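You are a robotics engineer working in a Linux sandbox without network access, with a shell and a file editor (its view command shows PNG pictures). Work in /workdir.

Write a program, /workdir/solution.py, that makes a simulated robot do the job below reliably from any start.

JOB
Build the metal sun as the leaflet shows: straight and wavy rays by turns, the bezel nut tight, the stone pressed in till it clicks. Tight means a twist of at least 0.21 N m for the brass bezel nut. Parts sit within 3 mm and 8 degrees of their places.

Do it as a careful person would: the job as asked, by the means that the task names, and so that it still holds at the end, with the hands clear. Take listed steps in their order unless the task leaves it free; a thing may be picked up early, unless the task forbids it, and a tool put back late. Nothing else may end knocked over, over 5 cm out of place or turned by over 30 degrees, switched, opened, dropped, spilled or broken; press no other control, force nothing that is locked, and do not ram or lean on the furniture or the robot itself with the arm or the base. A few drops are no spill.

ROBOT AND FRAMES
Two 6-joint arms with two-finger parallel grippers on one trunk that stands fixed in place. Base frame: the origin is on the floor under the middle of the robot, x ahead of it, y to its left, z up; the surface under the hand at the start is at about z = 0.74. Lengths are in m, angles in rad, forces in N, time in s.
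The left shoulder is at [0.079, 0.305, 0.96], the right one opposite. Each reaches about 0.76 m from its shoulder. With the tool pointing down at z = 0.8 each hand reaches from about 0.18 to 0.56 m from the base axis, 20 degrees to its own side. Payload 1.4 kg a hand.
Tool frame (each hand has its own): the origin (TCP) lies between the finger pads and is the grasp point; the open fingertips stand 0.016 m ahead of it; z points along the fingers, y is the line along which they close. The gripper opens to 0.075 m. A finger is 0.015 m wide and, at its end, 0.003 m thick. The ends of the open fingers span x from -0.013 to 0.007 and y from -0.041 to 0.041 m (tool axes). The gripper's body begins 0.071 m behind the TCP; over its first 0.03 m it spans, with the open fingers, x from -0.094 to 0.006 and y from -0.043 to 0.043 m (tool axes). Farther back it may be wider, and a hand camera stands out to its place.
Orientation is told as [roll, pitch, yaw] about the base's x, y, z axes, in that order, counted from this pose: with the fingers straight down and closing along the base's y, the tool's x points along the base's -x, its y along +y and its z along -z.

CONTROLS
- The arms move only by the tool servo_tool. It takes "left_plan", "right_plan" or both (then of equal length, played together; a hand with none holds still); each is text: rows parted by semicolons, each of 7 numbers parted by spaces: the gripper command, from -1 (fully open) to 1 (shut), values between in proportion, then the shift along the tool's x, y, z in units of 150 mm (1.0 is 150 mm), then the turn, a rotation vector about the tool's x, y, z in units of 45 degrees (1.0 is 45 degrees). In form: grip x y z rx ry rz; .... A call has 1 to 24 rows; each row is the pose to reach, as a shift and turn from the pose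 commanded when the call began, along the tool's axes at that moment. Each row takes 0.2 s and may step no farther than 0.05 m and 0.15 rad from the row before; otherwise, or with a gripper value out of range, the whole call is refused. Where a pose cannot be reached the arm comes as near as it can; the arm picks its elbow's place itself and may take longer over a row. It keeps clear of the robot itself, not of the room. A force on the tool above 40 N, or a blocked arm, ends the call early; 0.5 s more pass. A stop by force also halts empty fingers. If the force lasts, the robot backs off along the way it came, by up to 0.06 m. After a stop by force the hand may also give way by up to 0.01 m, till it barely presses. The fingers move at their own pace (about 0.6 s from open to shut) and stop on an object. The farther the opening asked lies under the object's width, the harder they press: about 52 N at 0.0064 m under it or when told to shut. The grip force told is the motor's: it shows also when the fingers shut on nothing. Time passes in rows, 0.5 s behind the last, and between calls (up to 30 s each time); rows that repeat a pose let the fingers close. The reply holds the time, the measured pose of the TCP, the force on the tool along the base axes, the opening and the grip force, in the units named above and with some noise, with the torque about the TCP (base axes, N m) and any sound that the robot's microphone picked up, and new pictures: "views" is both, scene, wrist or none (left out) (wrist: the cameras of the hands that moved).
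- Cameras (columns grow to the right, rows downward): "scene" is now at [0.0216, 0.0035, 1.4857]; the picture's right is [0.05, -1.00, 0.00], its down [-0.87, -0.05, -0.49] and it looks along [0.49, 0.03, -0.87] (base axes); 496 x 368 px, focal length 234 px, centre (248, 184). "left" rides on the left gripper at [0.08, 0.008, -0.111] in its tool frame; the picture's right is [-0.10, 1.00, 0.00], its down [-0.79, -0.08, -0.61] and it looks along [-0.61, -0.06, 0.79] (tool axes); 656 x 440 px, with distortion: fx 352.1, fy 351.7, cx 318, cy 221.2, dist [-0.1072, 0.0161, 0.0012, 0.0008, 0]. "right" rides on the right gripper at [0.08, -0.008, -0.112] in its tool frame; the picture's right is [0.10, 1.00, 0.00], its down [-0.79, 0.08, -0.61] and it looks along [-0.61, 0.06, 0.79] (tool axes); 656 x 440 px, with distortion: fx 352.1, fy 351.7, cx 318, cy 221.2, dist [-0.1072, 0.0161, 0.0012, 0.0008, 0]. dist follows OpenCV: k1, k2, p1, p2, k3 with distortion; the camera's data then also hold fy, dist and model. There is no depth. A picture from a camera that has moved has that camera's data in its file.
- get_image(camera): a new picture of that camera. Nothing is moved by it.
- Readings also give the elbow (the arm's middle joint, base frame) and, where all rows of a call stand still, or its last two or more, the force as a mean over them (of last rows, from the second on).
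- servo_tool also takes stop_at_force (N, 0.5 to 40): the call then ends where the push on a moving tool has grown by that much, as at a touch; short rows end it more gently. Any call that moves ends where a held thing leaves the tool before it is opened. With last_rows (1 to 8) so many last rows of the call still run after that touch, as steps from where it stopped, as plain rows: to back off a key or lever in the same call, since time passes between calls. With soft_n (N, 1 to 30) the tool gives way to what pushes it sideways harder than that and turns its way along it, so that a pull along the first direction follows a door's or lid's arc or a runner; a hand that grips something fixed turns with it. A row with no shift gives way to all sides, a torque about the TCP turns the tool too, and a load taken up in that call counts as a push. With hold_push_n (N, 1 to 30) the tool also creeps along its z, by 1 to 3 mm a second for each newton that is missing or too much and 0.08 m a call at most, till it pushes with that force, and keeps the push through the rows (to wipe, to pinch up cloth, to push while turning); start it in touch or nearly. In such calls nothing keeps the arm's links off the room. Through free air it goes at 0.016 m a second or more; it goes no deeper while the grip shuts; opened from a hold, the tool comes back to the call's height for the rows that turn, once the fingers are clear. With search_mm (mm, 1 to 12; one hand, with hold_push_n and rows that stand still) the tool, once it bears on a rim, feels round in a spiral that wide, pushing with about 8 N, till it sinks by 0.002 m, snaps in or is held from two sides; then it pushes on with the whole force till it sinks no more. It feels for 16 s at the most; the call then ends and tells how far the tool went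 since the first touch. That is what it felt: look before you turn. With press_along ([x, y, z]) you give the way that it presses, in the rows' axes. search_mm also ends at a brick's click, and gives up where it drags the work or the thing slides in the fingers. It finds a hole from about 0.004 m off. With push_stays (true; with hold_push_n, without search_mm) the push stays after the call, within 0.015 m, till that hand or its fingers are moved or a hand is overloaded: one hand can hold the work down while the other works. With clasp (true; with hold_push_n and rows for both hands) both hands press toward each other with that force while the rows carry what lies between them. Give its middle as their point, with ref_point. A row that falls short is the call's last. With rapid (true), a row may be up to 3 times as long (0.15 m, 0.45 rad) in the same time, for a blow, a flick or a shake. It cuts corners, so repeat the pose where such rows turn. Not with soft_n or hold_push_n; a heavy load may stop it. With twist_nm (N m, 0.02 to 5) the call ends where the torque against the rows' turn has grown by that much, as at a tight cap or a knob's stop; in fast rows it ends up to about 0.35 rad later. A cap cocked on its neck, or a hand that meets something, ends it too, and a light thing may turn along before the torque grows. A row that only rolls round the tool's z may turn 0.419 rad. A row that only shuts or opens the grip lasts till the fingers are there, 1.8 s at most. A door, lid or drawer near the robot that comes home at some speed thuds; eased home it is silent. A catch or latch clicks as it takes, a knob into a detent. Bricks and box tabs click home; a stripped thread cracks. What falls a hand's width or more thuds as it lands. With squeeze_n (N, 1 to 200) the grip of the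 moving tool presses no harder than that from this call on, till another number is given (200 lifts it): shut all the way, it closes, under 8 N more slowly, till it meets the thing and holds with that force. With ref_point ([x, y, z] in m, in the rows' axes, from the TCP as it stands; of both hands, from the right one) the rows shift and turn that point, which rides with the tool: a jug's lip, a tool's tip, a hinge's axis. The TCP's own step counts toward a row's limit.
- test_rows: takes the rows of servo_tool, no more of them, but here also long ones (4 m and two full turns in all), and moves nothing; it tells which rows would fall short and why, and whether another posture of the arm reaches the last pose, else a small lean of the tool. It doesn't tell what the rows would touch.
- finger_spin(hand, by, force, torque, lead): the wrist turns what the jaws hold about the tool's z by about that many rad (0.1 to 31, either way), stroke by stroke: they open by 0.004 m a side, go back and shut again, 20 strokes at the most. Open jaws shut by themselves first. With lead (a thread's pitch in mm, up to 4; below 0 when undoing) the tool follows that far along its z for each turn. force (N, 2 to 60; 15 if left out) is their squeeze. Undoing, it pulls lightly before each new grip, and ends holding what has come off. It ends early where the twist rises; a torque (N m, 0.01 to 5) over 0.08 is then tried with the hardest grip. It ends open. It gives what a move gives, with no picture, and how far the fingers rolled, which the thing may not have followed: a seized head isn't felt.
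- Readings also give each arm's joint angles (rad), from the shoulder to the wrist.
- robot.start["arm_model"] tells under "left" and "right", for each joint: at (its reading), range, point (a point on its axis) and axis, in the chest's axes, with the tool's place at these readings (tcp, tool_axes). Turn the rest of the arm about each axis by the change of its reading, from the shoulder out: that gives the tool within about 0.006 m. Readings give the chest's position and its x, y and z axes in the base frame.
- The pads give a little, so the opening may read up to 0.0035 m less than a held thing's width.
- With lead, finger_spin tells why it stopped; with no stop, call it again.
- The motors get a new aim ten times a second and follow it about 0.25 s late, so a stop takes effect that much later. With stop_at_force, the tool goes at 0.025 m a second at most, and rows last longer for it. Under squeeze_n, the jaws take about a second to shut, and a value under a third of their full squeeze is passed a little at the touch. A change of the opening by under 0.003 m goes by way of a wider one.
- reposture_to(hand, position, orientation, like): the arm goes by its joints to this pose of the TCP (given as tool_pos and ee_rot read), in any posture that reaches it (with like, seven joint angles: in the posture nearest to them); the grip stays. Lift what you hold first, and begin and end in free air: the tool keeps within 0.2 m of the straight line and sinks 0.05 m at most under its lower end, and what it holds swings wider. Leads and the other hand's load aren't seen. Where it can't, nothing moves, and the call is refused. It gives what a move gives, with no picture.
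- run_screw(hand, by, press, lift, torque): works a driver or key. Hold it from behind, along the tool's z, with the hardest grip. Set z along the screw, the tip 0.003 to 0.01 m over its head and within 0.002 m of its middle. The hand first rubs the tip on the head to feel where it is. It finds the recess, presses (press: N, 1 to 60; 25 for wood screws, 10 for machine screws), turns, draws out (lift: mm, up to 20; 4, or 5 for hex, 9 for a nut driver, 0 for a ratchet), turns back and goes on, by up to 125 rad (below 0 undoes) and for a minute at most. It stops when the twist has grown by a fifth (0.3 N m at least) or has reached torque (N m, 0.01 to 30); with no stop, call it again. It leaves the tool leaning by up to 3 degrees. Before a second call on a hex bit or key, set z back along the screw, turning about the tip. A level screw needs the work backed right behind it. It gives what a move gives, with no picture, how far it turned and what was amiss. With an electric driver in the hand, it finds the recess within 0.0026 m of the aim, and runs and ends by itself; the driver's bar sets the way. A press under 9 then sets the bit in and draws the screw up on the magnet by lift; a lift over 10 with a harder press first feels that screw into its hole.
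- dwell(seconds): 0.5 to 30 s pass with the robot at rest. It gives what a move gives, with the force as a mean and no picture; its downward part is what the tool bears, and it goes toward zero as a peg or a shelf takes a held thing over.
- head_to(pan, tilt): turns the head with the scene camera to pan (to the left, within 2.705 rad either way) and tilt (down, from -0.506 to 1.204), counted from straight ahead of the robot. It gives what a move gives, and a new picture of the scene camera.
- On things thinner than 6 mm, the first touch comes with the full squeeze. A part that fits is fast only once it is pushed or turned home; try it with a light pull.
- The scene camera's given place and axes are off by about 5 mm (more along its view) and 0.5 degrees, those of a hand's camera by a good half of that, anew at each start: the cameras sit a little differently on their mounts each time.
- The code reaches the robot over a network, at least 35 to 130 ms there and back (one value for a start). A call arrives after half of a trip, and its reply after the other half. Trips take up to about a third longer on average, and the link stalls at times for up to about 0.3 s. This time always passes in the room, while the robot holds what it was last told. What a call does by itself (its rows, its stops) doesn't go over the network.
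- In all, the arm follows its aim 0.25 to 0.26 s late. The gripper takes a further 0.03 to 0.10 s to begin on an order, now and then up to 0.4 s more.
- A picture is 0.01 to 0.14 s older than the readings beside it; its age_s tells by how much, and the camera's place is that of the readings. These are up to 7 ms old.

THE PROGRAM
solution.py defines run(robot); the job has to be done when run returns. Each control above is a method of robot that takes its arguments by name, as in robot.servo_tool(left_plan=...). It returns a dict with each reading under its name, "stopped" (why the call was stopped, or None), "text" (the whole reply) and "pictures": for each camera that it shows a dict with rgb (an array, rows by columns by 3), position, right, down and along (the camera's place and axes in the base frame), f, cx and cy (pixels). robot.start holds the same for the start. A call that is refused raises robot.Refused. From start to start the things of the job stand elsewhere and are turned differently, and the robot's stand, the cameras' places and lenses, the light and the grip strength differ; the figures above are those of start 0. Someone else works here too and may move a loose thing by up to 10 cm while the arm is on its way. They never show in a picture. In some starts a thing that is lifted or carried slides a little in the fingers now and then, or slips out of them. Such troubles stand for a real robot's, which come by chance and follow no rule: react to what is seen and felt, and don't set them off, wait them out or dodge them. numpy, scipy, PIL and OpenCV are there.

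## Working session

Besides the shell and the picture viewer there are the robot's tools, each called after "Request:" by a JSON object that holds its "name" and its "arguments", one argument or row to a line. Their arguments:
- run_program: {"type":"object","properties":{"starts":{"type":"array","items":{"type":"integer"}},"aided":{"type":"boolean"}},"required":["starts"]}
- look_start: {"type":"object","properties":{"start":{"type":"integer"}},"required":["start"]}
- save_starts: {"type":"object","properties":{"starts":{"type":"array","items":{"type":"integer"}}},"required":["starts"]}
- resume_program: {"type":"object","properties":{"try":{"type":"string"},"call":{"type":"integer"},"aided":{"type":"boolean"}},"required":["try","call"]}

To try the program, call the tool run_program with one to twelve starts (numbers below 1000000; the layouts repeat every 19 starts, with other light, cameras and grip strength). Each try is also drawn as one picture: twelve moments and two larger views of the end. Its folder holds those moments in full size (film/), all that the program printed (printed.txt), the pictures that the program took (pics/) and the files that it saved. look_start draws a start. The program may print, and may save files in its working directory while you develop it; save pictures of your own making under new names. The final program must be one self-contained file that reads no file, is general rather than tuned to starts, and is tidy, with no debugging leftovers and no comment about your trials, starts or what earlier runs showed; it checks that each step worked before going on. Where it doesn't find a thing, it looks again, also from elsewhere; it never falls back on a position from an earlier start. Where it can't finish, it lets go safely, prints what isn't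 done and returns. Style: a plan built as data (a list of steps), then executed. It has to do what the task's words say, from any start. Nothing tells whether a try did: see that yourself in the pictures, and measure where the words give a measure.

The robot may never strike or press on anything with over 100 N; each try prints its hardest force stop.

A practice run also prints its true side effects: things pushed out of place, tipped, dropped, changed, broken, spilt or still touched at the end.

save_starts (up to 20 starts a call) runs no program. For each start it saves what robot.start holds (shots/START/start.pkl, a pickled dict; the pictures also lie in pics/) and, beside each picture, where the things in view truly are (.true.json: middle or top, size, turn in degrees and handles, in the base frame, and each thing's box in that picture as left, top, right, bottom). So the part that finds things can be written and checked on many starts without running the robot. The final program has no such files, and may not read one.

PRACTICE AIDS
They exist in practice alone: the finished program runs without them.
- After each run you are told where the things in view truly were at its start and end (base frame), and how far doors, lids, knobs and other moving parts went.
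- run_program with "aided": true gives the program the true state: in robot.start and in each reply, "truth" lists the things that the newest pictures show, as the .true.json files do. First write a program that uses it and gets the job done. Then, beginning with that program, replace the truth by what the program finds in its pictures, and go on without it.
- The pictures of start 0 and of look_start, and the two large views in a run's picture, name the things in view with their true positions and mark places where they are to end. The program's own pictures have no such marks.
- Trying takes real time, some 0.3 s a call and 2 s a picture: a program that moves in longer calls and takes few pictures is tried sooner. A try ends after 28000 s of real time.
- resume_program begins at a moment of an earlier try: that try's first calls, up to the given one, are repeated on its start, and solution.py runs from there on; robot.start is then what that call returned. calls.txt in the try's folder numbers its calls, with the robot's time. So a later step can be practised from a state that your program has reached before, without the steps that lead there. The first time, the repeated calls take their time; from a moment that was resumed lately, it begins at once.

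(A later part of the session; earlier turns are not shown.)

```bash
cd /workdir && sed -n 1,290p src/i_work.py
```

```text
# ---------------------------------------------------------------- the work

TIGHT, HOLD_DOWN, STROKE = 0.21, 12.0, 2.85    # the twist asked for (N m), the push with it (N), one stroke (rad)


class Workshop:
    """What is known of the table, and the skills that change it."""

    def __init__(self, robot):
        self.robot, self.calibration, self.sounds = robot, Calibration(), []
        self.hands = [Hand(robot, side, self.calibration, self.sounds) for side in SIDES]
        self.parts = [Part(kind) for kind in ("hub", "plate", "nut", "stone") + RAYS * 5]
        self.hub, self.plate, self.nut, self.stone = self.parts[:4]
        self.hub.fittings = self.parts[1:]
        self.offset = np.zeros(2)      # from the head camera's idea of a place to the hands'
        self.view = self.site = self.builder = None
        self.glances = 0
        self.twist = 0.0               # how tight the nut is (N m)
        self.prepared = self.pressed = self.finished = False

    def known(self, *without):
        return [p for p in self.parts if p.pose is not None and p not in without]

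    def missing(self):
        return [p for p in self.parts if p.pose is None]

    def loose(self, *kinds):
        return [p for p in self.known(self.hub) if p.place is None and p.kind in (kinds or NAMES)]

    def has(self, kind, pocket=None):
        return any(p.kind == kind and pocket in (None, pocket_of(p.place)) for p in self.hub.built)

    def ready(self):
        """Whether the hub stands where the builder can work on it."""
        at_site = self.prepared and self.hub.pose is not None and norm(self.hub.xy - self.site[:2, 3]) < 0.02
        return at_site and not self.hub.astray or bool(self.hub.built)

    def clicked(self):
        return self.has("stone") and self.sounds[-1:] in (["snap"], ["click"])

    def router(self, *without):
        return Router(self.hands, self.view, self.known(*without))

    def use(self, hand):
        for other in self.hands:
            if other is not hand:
                other.park()
        return hand

    def park(self):
        self.use(None)

    def lose(self, part):
        part.last, part.pose, part.place, part.astray = part.last if part.pose is None else part.xy, None, None, False
        self.calibration.forget(part)

    # ---- finding the parts

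    def look_at(self, xy, hand=None, turn=0.0, height=0.075):
        """Hold a hand's camera over a place; returns the hand and its picture."""
        hand = self.use(hand or min(self.hands, key=lambda h: norm(xy - h.arm.base)))
        outward, router = bearing(xy - hand.arm.base), self.router()
        for lean, short, yaw in itertools.product((0, 10, 20, 28, 35), (0, 0.02), (turn, turn / 2, 0)):
            tool = on_table(xy, outward + yaw, height + 0.016) @ shift(-short - lean * 2.4 * MM) @ pointing(0, lean * DEG)
            if router.room(hand, tool) > 0.08:
                hand.opening = hand.FULL_OPENING
                hand.travel(tool)
                return hand, hand.look()
        raise Failure("a place on the table can't be looked at")

    def measure(self, hand, picture, part, xy, radius):
        """Measure a part where it should be; if it isn't there, it has to be sought anew."""
        if part.astray:
            spread = spread_of(part.kind, 0.003, 0.002, 0.03, 0.05)
            fit = picture.fit(part.shape, inv(picture.camera) @ part.pose, spread, WIDE)
            part.pose, found = picture.camera @ fit.pose, fit.share > 0.45
            Hand.note("measure astray", part.kind, mmdeg(as_vector(part.pose)), round(fit.share, 2))
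        else:
            found = measure(hand, picture, part, xy, radius, [p.xy for p in self.known(part)])
        if not found:
            self.lose(part)
            raise Failure("the %s isn't where it should be" % NAMES[part.kind])

    def identify(self, spot):
        """Look closely at a spot for parts that haven't been seen yet; returns the one found there."""
        wanted = {p.kind: p for p in self.missing() if p.last is None and p.kind in spot.kinds}
        if wanted:
            self.glances += 1
            hand, picture = self.look_at(spot.xy, turn=(0, 1.0, -1.0)[self.glances % 3])
            for part in (wanted[kind] for kind in spot.kinds if kind in wanted):
                if measure(hand, picture, part, spot.xy, max(spot.size, 0.04), [p.xy for p in self.known()]):
                    return part
        return None

    def seek(self, xy, radius, kinds=NAMES):
        """Look at a place from two sides for missing parts, which may lie any way up or on other parts."""
        if not any(p.kind in kinds for p in self.missing()):
            return
        self.glances += 1
        hand, first = self.look_at(xy, turn=(0.6, 0.9, 1.2)[self.glances % 3])
        pictures = first, self.look_at(xy, hand, -0.9, height=0.06)[1]
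        fresh = [p for p in self.known(*self.hub.built) if norm(p.xy - xy) < radius + 0.15]
        while fresh is not None:
            for picture in pictures:
                account_for(picture, fresh)
            others = self.known(*self.hub.built * (self.hub.pose is None))
            found = [(*find_astray(pictures, p, xy, radius, others), p)
                     for p in {p.kind: p for p in self.missing() if p.kind in kinds}.values()]
            share, where, part = max(found, key=lambda f: f[0], default=(0, None, None))
            fresh = [self.adopt(part, where)] if share > 0.55 else None

    def adopt(self, part, where):
        """Note a part that has been found again: in its place, lying ready on the table, or astray."""
        part.pose, place = where, None if self.hub.pose is None or part is self.hub else inv(self.hub.pose) @ where
        if part.built:
            self.note_sun(levelled(where))
        elif place is not None and sits_well(part.kind, place) and self.is_due(part.kind, place):
            part.place = place if part.kind in RAYS else shift(z=place[2, 3])
        elif tilt_of(where) < 4.5 * DEG and where[2, 3] < TABLE_Z + 0.004:
            part.pose = levelled(where)
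        else:
            part.astray = True
        Hand.note("ADOPT", part.kind, mmdeg(as_vector(where)), round(tilt_of(where) / DEG), "astray" * part.astray, "built" * (part.place is not None))
        return part

    def is_due(self, kind, place):
        """Whether all that comes before this part in this place has been built in."""
        if kind in RAYS:
            pocket = pocket_of(place)
            return RAYS[pocket % 2] == kind and not self.has(kind, pocket) and self.ready()
        return {"plate": len(self.hub.built) >= 10, "nut": self.has("plate"), "stone": self.twist > TIGHT}[kind]

    def overlook(self):
        """Take in the table with the head camera, and identify the parts that haven't been seen yet."""
        self.park()
        picture = Picture(self.robot.head_to(pan=0.0, tilt=1.05)["pictures"]["scene"])
        self.view, pairs = TableView(picture, self.offset), []
        for part in self.known(*self.hub.built):
            if not self.view.shows(part):
                self.lose(part)
            else:
                pairs += [part.xy - s.xy for s in self.view.spots if s.size < 0.055 and norm(part.xy - s.xy) < 0.02]
        for spot in sorted(self.view.unexplained(self.known()), key=lambda s: s.xy[1]) + self.view.spots:
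            part = self.identify(spot)
            pairs += [part.xy - spot.xy] if part else []
        self.offset = self.offset + (np.median(pairs, axis=0) if len(pairs) > 2 else 0)
        self.view = TableView(picture, self.offset)
        Hand.note("survey", len(self.view.spots), (self.offset * 1e3).round(1), [p.kind for p in self.missing()])

    def survey(self):
        """Check that all lies where it's thought to; find what doesn't, and set right what lies astray."""
        for _ in range(12):
            self.overlook()
            for spot in self.view.unexplained(self.known()):
                self.seek(spot.xy, min(spot.size, 0.08) + 0.025, spot.kinds)
            for part in self.missing():
                if part.pose is None and part.last is not None:
                    self.seek(part.last, 0.07)
            astray = [p for p in self.parts if p.astray]
            if not astray:
                break
            self.free(max(astray, key=lambda p: p.discs[:, 2].mean()))
        for spot in self.view.spots:
            self.seek(spot.xy, min(spot.size, 0.09) + 0.025, spot.kinds)
        amiss = self.missing() + [p for p in self.parts if p.astray]
        if amiss:
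            raise Failure("not found lying ready: " + ", ".join(NAMES[p.kind] for p in amiss))

    # ---- looking at the sun

    def note_sun(self, where):
        self.hub.pose = where
        for part in self.hub.built:
            part.pose = where @ part.place

    def track_sun(self, picture, loosely=False):
        """Fit the hub with all that is built into it, from where it was last seen."""
        sun, guess = self.hub.shape, inv(picture.camera) @ levelled(self.hub.pose)
        spread = [0.004, 0.004, 0.002, 0.01, 0.01, 0.03 if loosely else 0.01]
        fit = picture.fit(sun, guess, spread, WIDE)
        for x, y in [(1, 0), (-1, 0), (0, 1), (0, -1)] if fit.share < 0.8 else []:
            fit = max(fit, picture.fit(sun, guess @ shift(0.005 * x, 0.005 * y), spread, WIDE), key=lambda f: f.score)
        for angle in np.r_[1:13, -12:0] * 3 * DEG if fit.share < 0.65 else []:
            fit = max(fit, picture.fit(sun, guess @ spin(angle), spread, WIDE), key=lambda f: f.score)
        Hand.note("sun", mmdeg(as_vector(inv(self.hub.pose) @ picture.camera @ fit.pose)), round(fit.share, 2), int(fit.score))
        if fit.share < 0.55:
            self.lose(self.hub)
            raise Failure("the sun isn't where it was")
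        self.note_sun(picture.camera @ fit.pose)
        return fit.pose

    def seating(self, picture, hub, part):
        """A built-in part's pose in the hub's frame as the picture shows it, and the share of its edges found."""
        behind, proper = [(self.hub.shape_without(part), hub)], proper_place(part.kind, part.place)
        if part.kind in RAYS:
            fit = picture.fit(part.shape, hub @ proper, spread_of(part.kind, 0.002, 0.001, 0.02, 0.04), WIDE[2:], behind)
        else:
            spread = spread_of(part.kind, 0.001 if part.kind == "stone" else 1e-5, 0.003, 0.02, 0)
            fit = max((picture.fit(part.shape, hub @ shift(z=z * MM) @ part.place, spread, FINE * 2, behind)
                       for z in (-1, 0, 1)), key=lambda f: f.score)
        Hand.note("sits", part.kind, mmdeg(as_vector(inv(proper) @ inv(hub) @ fit.pose)), round(fit.share, 2))
        return inv(hub) @ fit.pose, fit.share

    def inspect(self, turn):
        """Measure the sun from above, and how each part sits in it; returns those that don't sit well."""
        picture = self.look_at(self.hub.xy, self.builder, turn)[1]
        hub, built, amiss = self.track_sun(picture, loosely=True), self.hub.built, []
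        if built and not self.has("plate"):
            rays = Shape.joined([(p.shape, p.place) for p in built])
            hub = picture.fit(SHAPES["hub"], hub, [0.002, 0.002, 0.001, 0.005, 0.005, 0.02], FINE, [(rays, hub)]).pose
        for part in built:
            place, share = self.seating(picture, hub, part)
            enough = 0.35 if part.kind not in RAYS else 0.6 if self.has("plate") else 0.74
            if share < enough or not sits_well(part.kind, place):
                amiss.append(part)
            elif part.kind in RAYS:
                part.place = place
        self.note_sun(picture.camera @ hub)
        return amiss

    def check(self):
        """Look the sun over; what two views show out of place has to be found anew, unless it's shut in."""
        votes = Counter(self.inspect(0.9) + self.inspect(-0.9))
        votes.update(self.inspect(0) if 1 in votes.values() else [])
        amiss, top = [p for p in votes if votes[p] > 1], max(p.place[2, 3] for p in self.hub.built)
        for part in amiss:
            if part.place[2, 3] > top - 0.004:
                self.lose(part)
        if amiss:
            raise Failure("not seated: " + ", ".join(NAMES[p.kind] for p in amiss))

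    # ---- handling loose parts

    def take(self, part, grasp, where):
        """Pick a part up, unless it's no longer as planned for; `where` is its pose, turned to suit the grasp."""
        hand, turn = self.use(grasp.hand), inv(part.pose) @ where
        gap = self.router(part).finger_gap(grasp.width, where @ grasp.tool)
        hand.opening = grasp.width + np.clip(gap + 0.008, 0.007, 0.018)
        hand.travel(shift(z=0.03) @ where @ grasp.tool)
        self.measure(hand, hand.look(), part, part.xy, 0.04)
        planned, where = where, part.pose @ turn if part.kind in RAYS else pose(part.pose[:3, 3], where[:3, :3])
        change = as_vector(inv(planned) @ where)
        if norm(change[:3]) > 0.014 or norm(change[3:]) > 0.2 or hand.room(where @ grasp.tool) < 0.02:
            return False
        hand.descend(where @ grasp.tool, within=1.3 * MM, tries=3)
        hand.grip(0)
        self.calibration.forget(part)
        Hand.note("take", hand.side[0], part.kind, int(grasp.lean / DEG), grasp.penalty, round(grasp.width, 4), hand.width)
        if abs(hand.width - grasp.width + 0.0015) > (0.3 * grasp.width if part.astray else 0.003):
            self.lose(part)
            raise Failure("the fingers didn't close on the " + NAMES[part.kind])
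        off_centre = (inv(hand.tool) @ where @ grasp.tool)[1, 3]
        hand.part, hand.grip_width = part, hand.width
        hand.held = hand.gripped = shift(y=-off_centre) @ inv(hand.tool) @ part.pose
        hand.move(shift(z=0.012) @ hand.tool, step=0.006)
        return True

    def holding_at(self, hand, where, tool):
        """The tool's pose that has the held part at `where`; a round part keeps the heading of `tool`."""
        if hand.part.kind not in RAYS:
            where = where @ spin(yaw_of(inv(where) @ tool @ hand.held))
        return where @ inv(hand.held)

    def carry_to(self, hand, tool):
        hand.follow(self.router(hand.part).carrying_way(hand, tool))

    def let_go(self, hand):
        hand.part = hand.held = None
        hand.grip(hand.width + 0.011)
        hand.move(shift(z=0.03) @ hand.tool, step=0.008)

    def put_down(self, hand, where, tool):
        """Set the held part on the table and look where it has come to lie."""
        part = hand.part
        self.carry_to(hand, shift(z=0.015) @ self.holding_at(hand, where, tool))
        hand.move(shift(z=-0.003) @ self.holding_at(hand, where, tool), step=0.004)
        part.pose = levelled(hand.tool @ hand.held)
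        self.let_go(hand)
        if part.astray:
            self.lose(part)
        else:
            self.measure(hand, hand.look(), part, part.xy, 0.025)

    def put_away(self, hand):
        """Set the held part down at the handiest free place, as nearly upright as the arm can hold it there."""
        part, router, grasp = hand.part, self.router(hand.part), Grasp(hand, inv(hand.held), hand.width)
        places, costs = router.free_places(part.kind, self.site[:2, 3])
        costs = costs + 10 * norm(places[:, :2, 3] - hand.tool[:2, 3]) + router.taking_cost(part.kind, places)
```

```bash
cd /workdir && sed -n 290,560p src/i_work.py; cat src/z_plan.py
```

```text
        costs = costs + 10 * norm(places[:, :2, 3] - hand.tool[:2, 3]) + router.taking_cost(part.kind, places)
        handiest = costs.argsort()[:1500]
        for landing in landings(part, hand.held, hand.width):
            wheres = turns(part.kind, places[handiest]) @ landing
            total = router.costs(grasp, wheres) + costs[handiest, None]
            if np.isfinite(total).any():
                where, part.astray = wheres[np.unravel_index(total.argmin(), total.shape)], part.astray or tilt_of(landing) > 0.1
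                Hand.note("put away", part.kind, round(tilt_of(landing) / DEG), mmdeg(as_vector(where)))
                return self.put_down(hand, where, where @ grasp.tool)
        raise Failure("there is no place to put the %s down" % NAMES[part.kind])

    def recover(self):
        """Get the hands empty and clear of the table after a step has failed."""
        for hand in self.hands:
            part, hand.part = hand.part, None
            if part and part.place is None:
                hand.grip(0)
                part.pose = hand.tool @ hand.held
                if hand.width > 0.6 * hand.grip_width:
                    hand.part = part
                    hand.move(shift(z=0.012) @ hand.tool, step=0.006)
                    self.put_away(hand)
                else:
                    self.lose(part)
            if hand.opening == 0:
                self.let_go(hand)

    def rake(self, part):
        """Draw a part that can't be grasped towards the robot with a fingertip."""
        hand, first, last = self.router(part).best_rake(part)
        self.measure(*self.look_at(part.xy, hand, height=0.055), part, part.xy, 0.04)
        hand, first, last = self.router(part).best_rake(part)
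        Hand.note("rake", hand.side[0], part.kind, (first[:3, 3] * 1e3).round(), (last[:3, 3] * 1e3).round(), np.arccos(-first[2, 2]) / DEG)
        self.use(hand).opening = 0
        hand.travel(shift(z=0.025) @ first)
        hand.descend(shift(z=0.003) @ first, drop=0.015, within=2.5 * MM, tries=2)
        self.calibration.forget(part)
        hand.move(first, last, step=0.006)
        back = (first - last)[:2, 3]
        hand.move(shift(*(0.01 * back / norm(back)), 0.02) @ last, step=0.008)
        near = part.xy - 0.6 * back
        self.measure(*self.look_at(near, hand), part, near, 0.05)

    def free(self, part):
        """Shift a part that can't be taken as it lies: lift it out and set it down upright, or draw it nearer."""
        far = not part.astray and np.isinf(self.router(part).taking_cost(part.kind, part.pose, crowded=True))
        grasp = None if far else self.router(part).best_pinch(part)
        if grasp is None:
            self.rake(part)
        elif self.take(part, grasp, part.pose):
            self.put_away(grasp.hand)

    def fetch(self, part, target, aside=False):
        """Get a part into a hand that can set it on the target, or with aside only out of the site.

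        Returns that hand and the planned pose of its tool.
        """
        for _ in range(10):
            router = self.router(part)
            cost, grasp, here, there, final = router.next_move(
                part, router.goal(part.kind, target, self.builder), self.site[:2, 3], aside)
            if np.isinf(cost):
                self.free(part)
            elif self.take(part, grasp, here):
                if final:
                    return grasp.hand, there @ grasp.tool
                self.put_down(grasp.hand, there, there @ grasp.tool)
            if aside and not in_site(part, self.site[:2, 3]):
                return None
        raise Failure("the %s can't be brought to its place" % NAMES[part.kind])

    # ---- building

    def line_up(self, hand, place, tool, clear):
        """Hold the part `clear` above its place in the sun, as the camera sees both; returns its height."""
        points = np.array([(-0.014, 0, 0), (0, 0, 0)]) * (hand.part.kind in RAYS)
        self.carry_to(hand, shift(z=clear + 0.008) @ self.holding_at(hand, self.hub.pose @ place, tool))
        for attempt in range(8):
            if attempt:
                hand.descend(shift(z=clear) @ self.holding_at(hand, self.hub.pose @ place, tool), within=0.6 * MM)
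            picture = hand.look()
            measure_held(hand, picture)
            self.track_sun(picture)
            miss = inv(self.hub.pose @ place) @ hand.tool @ hand.held
            Hand.note("MISS", mmdeg(as_vector(miss)))
            sideways = (carry(miss, points) - points)[:, :2] * [0.5 if hand.part.kind in RAYS else 1, 1]
            if attempt and norm(sideways).max() < (0.6 + attempt / 15) * MM:
                break
        return miss[2, 3]

    def set_in(self, hand, place, tool, clear):
        """Lower the held part into its place; if it comes to rest too high, try again, also a little to the side."""
        for x, y in (0, 0), (0, 0), (0.5, 0.9), (0.5, -0.9):
            height, start = self.line_up(hand, place @ shift(x * MM, y * MM), tool, clear), hand.tool[2, 3]
            hand.sink(height + 0.005)
            Hand.note("SUNK", x, y, round(height * 1e3, 1), round((start - hand.tool[2, 3]) * 1e3, 1), hand.reply[hand.side + "_force"])
            if start - hand.tool[2, 3] > height - 0.002:
                return
            hand.move(shift(z=start + 0.004 - hand.tool[2, 3]) @ hand.tool, step=0.005)
        raise Failure("the %s doesn't go into its place" % NAMES[hand.part.kind])

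    def confirm(self, hand, place):
        """Let go, and check that the part sits in its place."""
        hand.part.place = place
        self.note_sun(self.hub.pose)
        self.let_go(hand)
        self.check()

    def prepare(self):
        """Choose where to build, bring everything within reach, clear the site and set the hub there."""
        for _ in range(8):
            far = [p for p in self.parts if np.isinf(self.router(p).taking_cost(p.kind, p.pose, crowded=True))]
            if not far:
                break
            self.rake(min(far, key=lambda p: p.xy[0]))
        if self.site is None:
            self.site, self.builder = self.router(*self.parts).choose_site(self.hub, self.loose())
            Hand.note("site", self.builder.side, self.site[:2, 3])
        self.clear_site()
        if norm(self.hub.xy - self.site[:2, 3]) > 0.008:
            hand, tool = self.fetch(self.hub, self.site)
            self.put_down(hand, self.site, tool)
        for turn in 1.0, -1.0, 0:
            self.measure(*self.look_at(self.hub.xy, self.builder, turn), self.hub, self.hub.xy, 0.02)
        self.prepared = True

    def clear_site(self):
        while True:
            inside = [p for p in self.loose() if in_site(p, self.site[:2, 3])]
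            if not inside:
                return
            part = min(inside, key=lambda p: self.router(p).taking_cost(p.kind, p.pose))
            self.fetch(part, self.site @ PLACES.get(part.kind, seat(0)), aside=True)

    def bring(self, part, place):
        """Get a part into the builder's hand; returns the planned pose of its tool."""
        self.site = on_table(self.hub.xy, yaw_of(self.site)) if self.hub.built else self.site
        self.clear_site()
        return self.fetch(part, levelled(self.hub.pose) @ place)[1]

    def add_ray(self, kind, pocket):
        def effort(part):
            router = self.router(part)
            finish = router.goal(kind, levelled(self.hub.pose) @ seat(pocket), self.builder)
            direct = min(router.costs(g, part.pose) + finish(g)[0] for g in Grasp.all([self.builder], kind))
            return min(direct, 4.0) + norm(part.xy - self.hub.xy)

        tool = self.bring(min(self.loose(kind), key=effort), seat(pocket))
        self.set_in(self.builder, seat(pocket) @ shift(0.4 * MM), tool, 0.0095)
        self.confirm(self.builder, seat(pocket))

    def add_plate(self):
        self.set_in(self.builder, PLACES["plate"], self.bring(self.plate, PLACES["plate"]), 0.025)
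        self.confirm(self.builder, PLACES["plate"])

    def over_stud(self, height, turn):
        """The builder's tool upright on the stud's axis, its fingertips this high over the table."""
        outward = bearing(self.hub.xy - self.builder.arm.base)
        return on_table(self.hub.xy, outward + turn, height + 0.016) @ pointing()

    def start_nut(self):
        """Set the nut on the stud and turn it till a light pull shows that the thread has caught."""
        hand = self.builder
        self.bring(self.nut, PLACES["nut"])
        for _ in range(4):
            hand.sink(self.line_up(hand, PLACES["nut"], self.over_stud(0, STROKE / 2), 0.012) - THREAD + 0.003)
            self.nut.place = shift(z=THREAD - PITCH * STROKE / (2 * np.pi)) @ PLACES["nut"]
            self.note_sun(self.hub.pose)
            hand.screw(self.hub.xy, STROKE)
            hand.exert(0)
            low = hand.tool[2, 3]
            hand.exert(-6)
            rise = hand.tool[2, 3] - low
            hand.exert(0)
            Hand.note("PULL", round(rise * 1e3, 1), hand.reply[hand.side + "_force"])
            if rise < 0.0025:
                return self.let_go(hand)
            self.nut.place = None
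        raise Failure("the nut doesn't catch on the stud")

    def grip_nut(self):
        """Measure how high the nut stands on the stud, and close the builder's fingers on it."""
        hand, nut = self.use(self.builder), self.nut
        hand.opening = WIDTHS["nut"] + 0.018
        hand.travel(self.over_stud(nut.place[2, 3] + 0.018, STROKE / 2), 0.04)
        picture = hand.look()
        place, share = self.seating(picture, self.track_sun(picture, loosely=True), nut)
        if share < 0.35:
            self.lose(nut)
            raise Failure("the nut isn't on the stud")
        nut.place = shift(z=place[2, 3])
        hand.descend(self.over_stud(place[2, 3] + 0.0045, STROKE / 2), within=1.2 * MM, tries=3)
        hand.grip(0)
        if abs(hand.width - WIDTHS["nut"] + 0.0015) > 0.003:
            raise Failure("the fingers didn't close on the nut")

    def wrench(self, idle):
        """Twist the gripped nut harder and harder, with a push that keeps the sun from spinning."""
        hand, felt = self.builder, []
        hand.exert(HOLD_DOWN)
        start = hand.tool
        for twist in np.arange(0.45, 1.5, 0.06):
            felt.append(hand.exert(HOLD_DOWN, twist) - idle)
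            if len(felt) > 2 and (np.mean(felt[-3:]) > 1.6 * TIGHT or norm((hand.tool - start)[:2, 3]) > 0.005):
                break
        Hand.note("TWIST", np.round(felt, 2), idle, mmdeg(as_vector(inv(start) @ hand.tool)))
        return min(np.mean(felt[-3:]), felt[-1] + 0.04)

    def tighten_nut(self):
        """Run the nut down stroke by stroke till it resists or takes the sun along, then tighten it."""
        hand, idle, resisted = self.builder, [0.05], False
        for _ in range(24):
            before = self.hub.pose
            self.grip_nut()
            spun = abs(yaw_of(inv(before) @ self.hub.pose)) > 10 * DEG
            if (resisted or spun) and self.nut.place[2, 3] < PLACES["nut"][2, 3] + 0.003:
                self.twist = self.wrench(np.median(idle))
                resisted = self.twist > 0.5 * TIGHT
            else:
                idle.append(hand.screw(self.hub.xy, STROKE))
                resisted = bool(hand.reply["stopped"])
            hand.exert(0)
            hand.grip(WIDTHS["nut"] + 0.018)
            if self.twist > 1.3 * TIGHT:
                self.nut.place = PLACES["nut"]
                self.let_go(hand)
                return self.check()
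        raise Failure("the nut doesn't get tight")

    def add_stone(self):
        hand = self.builder
        height = self.line_up(hand, PLACES["stone"], self.bring(self.stone, PLACES["stone"]), 0.008)
        self.sounds.clear()
        self.pressed = False
        hand.sink(height + 0.001)
        self.confirm(hand, PLACES["stone"])

    def press_stone(self):
        """Press on the stone's top with shut fingertips, harder and harder till it has clicked."""
        hand, top = self.use(self.builder), PLACES["stone"][2, 3] + 0.015
        hand.opening = 0
        hand.travel(self.over_stud(top + 0.02, 0))
        self.track_sun(hand.look(), loosely=True)
        hand.descend(self.over_stud(top + 0.007, 0), within=0.8 * MM)
        hand.sink(0.007)
        for push in range(4, 25, 4):
            hand.exert(push)
            Hand.note("  press", push, hand.reply[hand.side + "_force"])
            if self.clicked() and push >= 12:
                break
        hand.exert(0)
        self.let_go(hand)
        self.pressed = True
        if not self.clicked():
            self.check()
            raise Failure("the stone hasn't clicked")

    def last_look(self):
        self.check()
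        self.finished = True


# ---------------------------------------------------------------- the plan

@dataclass
class Step:
    title: str
    skill: Callable     # does the step, or raises Failure
    done: Callable      # tells whether the step is done
    arguments: tuple = ()


PLAN = [
    Step("set the hub where it can be worked on", Workshop.prepare, Workshop.ready),
    *(Step("put a %s ray into pocket %d" % (kind, pocket + 1), Workshop.add_ray, Workshop.has, (kind, pocket))
      for first, kind in enumerate(RAYS) for pocket in range(first, 10, 2)),
    Step("put the face plate on", Workshop.add_plate, lambda shop: shop.has("plate")),
    Step("start the bezel nut on the stud", Workshop.start_nut, lambda shop: shop.has("nut")),
    Step("screw the bezel nut tight", Workshop.tighten_nut, lambda shop: shop.twist > 1.3 * TIGHT),
    Step("set the stone on the bezel", Workshop.add_stone, lambda shop: shop.has("stone")),
    Step("press the stone in till it clicks", Workshop.press_stone, lambda shop: shop.pressed and shop.clicked()),
    Step("look the finished sun over", Workshop.last_look, lambda shop: shop.finished),
]
ATTEMPTS = 8


def build(shop):
    """Work on the first step that isn't done, till none is left; returns those that are left."""
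    attempts = Counter()
    while True:
        left = [step for step in PLAN if not step.done(shop, *step.arguments)]
        if not left or attempts[left[0].title] == ATTEMPTS:
            return left
        step = left[0]
        attempts[step.title] += 1
        try:
            Hand.note("=====", step.title, shop.robot.mark(shop, step.title))
            shop.recover()
            shop.survey()
            if step is next((s for s in PLAN if not s.done(shop, *s.arguments)), None):
                step.skill(shop, *step.arguments)
        except Failure as trouble:
            print("Trouble (%s): %s." % (step.title, trouble))
            Hand.note("TROUBLE", trouble)


def run(robot):
    shop = Workshop(robot)
    left = build(shop)
    for finish in shop.recover, shop.park:
        try:
            finish()
        except Failure as trouble:
            print("Trouble (getting the hands clear): %s." % trouble)
    if left:
        print("Not done: %s." % "; ".join(step.title for step in left))
    else:
        print("The sun is built: the nut is tightened with %.2f N m, and the stone has clicked." % shop.twist)
```

```bash
cd /workdir && cat lib.py dbg.py x3.py x9.py build.sh; tail -30 runs/021_start0/dbg.txt | cut -c1-200; python - <<'E'
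import pickle,collections,re
out=pickle.load(open('runs/021_start0/out.pkl','rb'))
print(len(out))
c=collections.Counter(re.sub(r'[-\d.]+','#',t)[:260] for p,t in out)
for k,v in c.most_common(15): print(v,k)
E
```

```text
import pickle,glob,time,numpy as np
np.set_printoptions(suppress=True,linewidth=200,precision=3)
for _f in sorted(glob.glob('/workdir/src/[a-z]_*.py')): exec(compile(open(_f).read(),_f,'exec'))
def save(ims,fn,cols=4):
    h=max(i.shape[0] for i in ims); w=max(i.shape[1] for i in ims)
    W=np.zeros((h*((len(ims)+cols-1)//cols),w*cols,3),np.uint8)
    for k,i in enumerate(ims):
        if i.ndim==2: i=np.dstack([i]*3)
        W[(k//cols)*h:(k//cols)*h+i.shape[0],(k%cols)*w:(k%cols)*w+i.shape[1]]=np.clip(i,0,255)
    cv2.imwrite(fn,W[...,::-1])
def draw(p,items,s=2,pad=15,crop=True,size=None):
    U=[p.project(carry(M,sh.points[sh.edges_seen(inv(M)[:3,3])])) for sh,M in items]; uv=np.concatenate(U)
    x0,y0=np.maximum(uv.min(0)-pad,0).astype(int); x1,y1=np.minimum(uv.max(0)+pad,p.rgb.shape[1::-1]).astype(int)
    if not crop or x1<=x0 or y1<=y0: x0=y0=0; y1,x1=p.rgb.shape[:2]
    if size: s=size/max(x1-x0,y1-y0)
    im=cv2.resize(p.rgb[y0:y1,x0:x1],None,fx=s,fy=s,interpolation=cv2.INTER_CUBIC)
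    for u,col in zip(U,[(255,0,255),(0,255,255),(0,255,0),(0,0,255)]*9):
        for a,b in (u[p.shows(u)]-[x0,y0]+.5)*s-.5: cv2.circle(im,(int(round(a)),int(round(b))),0,col,-1)
    return im
KIND={'sun hub':'hub','straight brass ray':'straight','wavy copper ray':'wavy','copper face plate':'plate','brass bezel nut':'nut','turquoise centre stone':'stone'}
def true_pose(t):
    k=KIND[t['name']]; off={'straight':(.0282,0),'wavy':(.0232,.0015)}.get(k,(0,0))
    return on_table(t['centre'][:2],t['yaw']*DEG,t['foot_top_z'][0]-.74)@shift(-off[0],-off[1])
def read_tool(r,h): return pose(r[h+'_tool_pos'],Rotation.from_euler('xyz',r[h+'_ee_rot']).as_matrix()@DOWN)
def mmdeg(v): return np.r_[v[:3]*1e3,v[3:]/DEG].round(1)
def replay_pic(run,i,L=None):
    """Picture of call i with a nominal camera, the last reply, and the side"""
    L=L or pickle.load(open(f'runs/{run}/log.pkl','rb')); side,data=list(L[i][2]['pictures'].items())[0]
    r=next(l[2] for l in L[i::-1] if 'left_tool_pos' in l[2]); p=Picture(data)
    if side!='scene': p.hide(jaws(r[side+'_gripper_width']),inv(Hand.MOUNTS[side]))
    return p,r,side
def sightings(what,runs='*'):
    for f in sorted(glob.glob(f'v/set_018_start{runs}.pkl')):
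        S=[e for e in pickle.load(open(f,'rb')) if e['what'] in what]; L=pickle.load(open(f"runs/{f[6:-4]}/log.pkl","rb"))
        for e in S:
            e['data']=L[e['call']][2]['pictures'][e['side']]; e['truth']=L[e['call']][2]['truth']; yield e
def pic_of(e):
    p=Picture(e['data']); p.camera=e['camera']; p.hide(jaws(e['width']),inv(e['mount'])); return p
def sun_of(e): return Shape.joined([(SHAPES['hub'],np.eye(4))]+[(SHAPES[k],m) for k,m in e['built']])


# ---- development wrapper
import pickle as _pk
np.set_printoptions(suppress=True, linewidth=200, precision=3)
_F = open('dbg.txt', 'w')
def mmdeg(v): return np.r_[v[:3]*1e3, v[3:]/DEG].round(1)
def note(*a): print(*a, file=_F, flush=True)
Hand.note = staticmethod(note)
class Spy:
    def __init__(s, robot):
        s.r = robot; s.start = robot.start; s.Refused = robot.Refused; s.log = [('start', {}, robot.start)]; s.states = {}
        if 'arm_model' not in s.start: s.start['arm_model'] = _pk.load(open('/workdir/shots/0/start.pkl', 'rb'))['arm_model']
    def __getattr__(s, name):
        def f(**k):
            r = getattr(s.r, name)(**k); s.log.append((name, k, r))
            known = ('stopped', 'text', 'clock', 'pictures', 'chest', 'head', 'left_', 'right_', 'truth', 'taken', 'stops so far', 'hardest press')
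            extra = {a: b for a, b in r.items() if not a.startswith(known) and 'joints allow' not in a}
            if r.get('stopped') or extra or name not in ('servo_tool', 'get_image'): note('#', len(s.log)-1, name, r.get('stopped'), extra)
            if name == 'get_image': note('# pic', len(s.log)-1)
            return r
        return f
    def save(s): _pk.dump(s.log, open('log.pkl', 'wb')); _pk.dump(s.states, open('states.pkl', 'wb'))
    def mark(s, shop, title): s.states[len(s.log)-1] = (title, snapshot(shop)); return len(s.log)-1
KIND={'sun hub':'hub','straight brass ray':'straight','wavy copper ray':'wavy','copper face plate':'plate','brass bezel nut':'nut','turquoise centre stone':'stone'}

def snapshot(shop):
    P=shop.parts; c=shop.calibration
    return copy.deepcopy(dict(parts=[(p.kind,p.pose,p.place) for p in P],flags=dict(prepared=shop.prepared,twist=shop.twist,pressed=shop.pressed),extra=[(p.astray,p.last) for p in P],sounds=shop.sounds,offset=shop.offset,site=shop.site,builder=shop.builder and shop.builder.side,state=c.state,cover=c.cover,
        slots={(k if isinstance(k,str) else P.index(k)):v for k,v in c.slots.items()},
        hands=[dict(mount=h.mount,mount_fits=h.mount_fits,aim=h.aim,opening=h.opening,held=h.held,gripped=h.gripped,grip_width=h.grip_width,part=h.part and P.index(h.part)) for h in shop.hands]))
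def restore(shop,S):
    P=shop.parts; c=shop.calibration
    for p,(k,a,b) in zip(P,S['parts']): p.pose,p.place=a,b
    shop.offset,shop.site,c.state,c.cover=S['offset'],S['site'],S['state'],S['cover']
    F=dict(S['flags']); F.setdefault('prepared',F.pop('ready',False)); F.pop('clicked',0); shop.__dict__.update(F); shop.sounds[:]=S.get('sounds',[])
    for p,(a,b) in zip(P,S.get('extra',[(False,None)]*14)): p.astray,p.last=a,b
    shop.builder=next((h for h in shop.hands if h.side==S['builder']),None)
    c.slots={(k if isinstance(k,str) else P[k]):v for k,v in S['slots'].items()}
    for h,d in zip(shop.hands,S['hands']):
        h.__dict__.update(d); h.part=None if d['part'] is None else P[d['part']]
def truths(robot,kind):
    for n,k,r in robot.log[::-1]:
        t=[(t['centre'],t['yaw'],t['tilt']) for t in r.get('truth',[]) if KIND.get(t['name'])==kind]
        if t: return t
    return []
_run=run
def run(robot):
    robot=Spy(robot)
    try: _run(robot)
    finally: robot.save()
def all_truth(robot,shop):
    r=robot.head_to(pan=0.0,tilt=1.05)
    for t in r.get('truth',[]):
        k=KIND.get(t['name'])
        if k and (t['tilt']>3 or t['foot_top_z'][0]>.7425): note('   TRUE',k,t['centre'],t['yaw'],'tilt',t['tilt'],t['foot_top_z'])
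def grab(shop,part):
    for _ in range(5):
        r=shop.router(part); G=Grasp.all(shop.hands,part.kind); here=turns(part.kind,part.pose)
        C=np.array([r.costs(g,here)+(0 if g.hand is shop.builder else .6) for g in G]); i,j=np.unravel_index(C.argmin(),C.shape)
        if np.isinf(C.min()): shop.free(part); continue
        if shop.take(part,G[i],here[j]): return G[i].hand
    raise Failure('grab')
def drop_at(shop,hand,xy,h,rng):
    part=hand.part; r=shop.router(part); g=Grasp(hand,inv(hand.held),hand.width)
    W=np.array([on_table(xy,y*DEG,h)@shift(-.02*(part.kind in RAYS)) for y in range(0,360,15)]); c=r.costs(g,W,True)+rng.random(len(W))
    if np.isinf(c.min()): raise Failure('drop')
    hand.travel(W[c.argmin()]@g.tool,.05); finish_drop(shop,hand)
def finish_drop(shop,hand):
    part=hand.part; part.pose=hand.tool@hand.held; shop.let_go(hand); shop.lose(part)
def flip(shop,part,rng,side=False):
    global landings
    r=shop.router(part); best=[]
    for g in Grasp.pinches(shop.hands,part):
        if np.isfinite(r.costs(g,part.pose)): best.append((max(map(tilt_of,landings(part,inv(g.tool),g.width)))-.1*g.penalty,len(best),g))
    if not best: raise Failure('flip')
    g=max(best)[2]; part.astray=True
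    if not shop.take(part,g,part.pose): part.astray=False; raise Failure('flip take')
    old=landings; landings=lambda *a: old(*a)[::-1]
    try: shop.put_away(g.hand)
    finally: landings=old
def scenario(shop,name,rng):
    near=lambda k: min(shop.loose(*k),key=lambda p:norm(p.xy-shop.hub.xy)+.2*rng.random())
    if name=='ray on hub': drop_at(shop,grab(shop,near(RAYS)),shop.hub.xy+heading(rng.random()*6.3)*rng.uniform(.02,.07),.032,rng)
    if name=='ray on ray':
        a=near(RAYS); b=min((p for p in shop.loose() if p is not a),key=lambda p:norm(p.xy-a.xy)); drop_at(shop,grab(shop,a),b.xy+rng.normal(size=2)*.006,.024,rng)
    if name=='flip ray': flip(shop,near(RAYS),rng)
    if name in('flip nut','flip stone'):
        p=near([name[5:]]); flip(shop,p,rng)
    if name in('nut on sun','stone on sun','plate on sun'): drop_at(shop,grab(shop,near([name.split()[0]])),shop.hub.xy+heading(rng.random()*6.3)*rng.uniform(.01,.06),.034,rng)
    if name=='hub on ray':
        b=near(RAYS); drop_at(shop,grab(shop,shop.hub),b.xy+heading(rng.random()*6.3)*.025,.02,rng)
def run(robot):
    robot=Spy(robot); shop=Workshop(robot); rng=np.random.default_rng(int(abs(robot.start['left_tool_pos'][0])*1e4))
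    def steps(n):
        global PLAN
        old=PLAN; PLAN=old[:n]
        try: note('LEFT',[s.title for s in build(shop)])
        finally: PLAN=old
    def fault(name):
        note('===== FAULT',name,robot.mark(shop,name))
        try: scenario(shop,name,rng)
        except Failure as e: note('SCENARIO FAILED',e)
        for k in range(3):
            try:
                shop.recover(); shop.park(); all_truth(robot,shop); note('===== recover',robot.mark(shop,name)); shop.survey(); note('RECOVERED',name,k); break
            except Failure as e: note('TROUBLE',e)
        else: note('GAVE UP',name); return False
        shop.park(); all_truth(robot,shop); return True
    try:
        steps(1)
        if rng.random()<.5 and not fault('hub on ray'): return
        steps(4)
        names=['ray on hub','ray on ray','flip ray','flip nut','flip stone','nut on sun','stone on sun','plate on sun','ray on hub','flip ray']
        for i in rng.permutation(len(names))[:6]:
            if not fault(names[i]): return
        steps(5)
    finally: robot.save()
cd /workdir; cat src/[a-z]_*.py dbg.py $1 > solution.py; python lint.py /workdir/solution.py
after [0.14  0.409 1.721 0.994 1.581 0.143] [0.134 0.424 1.714 1.004 1.566 0.136] [-0.006  0.015 -0.007  0.01  -0.015 -0.007]
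after [0.617 0.365 1.807 0.988 1.581 0.62 ] [0.62  0.349 1.822 0.981 1.573 0.616] [ 0.003 -0.016  0.015 -0.007 -0.008 -0.004]
after [-0.231  0.743  1.22   1.197  1.578 -0.234] [-0.23   0.73   1.229  1.189  1.583 -0.229] [ 0.001 -0.013  0.009 -0.008  0.005  0.005]
# 10 servo_tool stopped in row 2 (left hand): the force on the tool changed by as much as was asked; the commanded pose now lies on the row's line, as far along as the tool got {}
force [0.004 0.665 1.32  1.139 1.561 0.007] [0.    0.682 1.312 1.15  1.571 0.   ] [-0.004  0.017 -0.008  0.011  0.01  -0.007]
clock: 98.4
left_tool_pos: [0.4497, 0.3002, 0.8784]
left_ee_rot: [0.0, 0.004, 0.0]
left_force: [0.6, 0.9, -0.1]
left_moment: [0.04, 0.03, 0.0]
left_gripper_width: 0.0749
left_gripper_force: 0.0
left_joint angles: [0.0, 0.682, 0.0, 1.312, 1.15, 1.571, 0.0]
left_elbow: [0.247, 0.3, 1.1649]
right_tool_pos: [0.1668, -0.4301, 0.9469]
right_ee_rot: [-0.009, 0.017, -0.873]
right_force: [0.0, 0.1, 1.0]
right_moment: [0.02, 0.04, 0.02]
right_gripper_width: 0.0749
right_gripper_force: 0.0
right_joint angles: [-0.876, -0.204, 0.0, 2.143, 1.22, 1.58, -0.003]
right_elbow: [0.038, -0.2741, 1.2179]
left joints allow a turn about the tool's z of: [2.094, -2.094]
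chest position: [0.0001, -0.0002, 0.96]
chest axes: [[1.0, 0.0, 0.0], [0.0, 1.0, 0.0], [0.0, 0.0, 1.0]]
head pan, tilt: [0.052, 1.059]
stopped in row 2 (left hand): the force on the tool changed by as much as was asked; the commanded pose now lies on the row's line, as far along as the tool got
after [0.14  0.409 1.721 0.994 1.571 0.143] [0.136 0.424 1.714 1.005 1.569 0.14 ] [-0.004  0.015 -0.007  0.011 -0.002 -0.003]
after [0.617 0.365 1.807 0.988 1.572 0.62 ] [0.616 0.351 1.82  0.977 1.564 0.613] [-0.001 -0.014  0.013 -0.011 -0.008 -0.007]
after [-0.231  0.743  1.22   1.197  1.579 -0.234] [-0.23   0.733  1.229  1.187  1.578 -0.225] [ 0.001 -0.01   0.009 -0.01  -0.001  0.009]
900
710 every row is in reach
53 left hand would fall short: row # (row #: the arm would meet the robot's body; short by # m and # rad; no clear posture reaches the last pose from here; it does with the tool turned by [#, #, #] rad about the base axes)
47 left hand would fall short: row #, # (row #: the arm would meet the robot's body; short by # m and # rad; no clear posture reaches the last pose from here)
31 left hand would fall short: row #, #, # (row #: the arm would meet the robot's body; short by # m and # rad; no clear posture reaches the last pose from here)
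26 left hand would fall short: row # (row #: the arm would meet the robot's body; short by # m and # rad; no clear posture reaches the last pose from here)
14 left hand would fall short: row #, # (row #: the arm would meet the robot's body; short by # m and # rad; no clear posture reaches the last pose from here; it does with the tool turned by [#, #, #] rad about the base axes)
10 left hand would fall short: row #, #, #, # (row #: the arm would meet the robot's body; short by # m and # rad; no clear posture reaches the last pose from here)
7 left hand would fall short: row #, #, # (row #: the arm would meet the robot's body; short by # m and # rad; no clear posture reaches the last pose from here; it does with the tool turned by [#, #, #] rad about the base axes)
1 left hand would fall short: row # (row #: the arm would meet the robot's body; short by # m and # rad; another posture of the arm reaches the last pose)
1 left hand would fall short: row # (row #: joint # at its end (# is at the shoulder); short by # m and # rad; no clear posture reaches the last pose from here; it does with the tool turned by [#, #, #] rad about the base axes)
```

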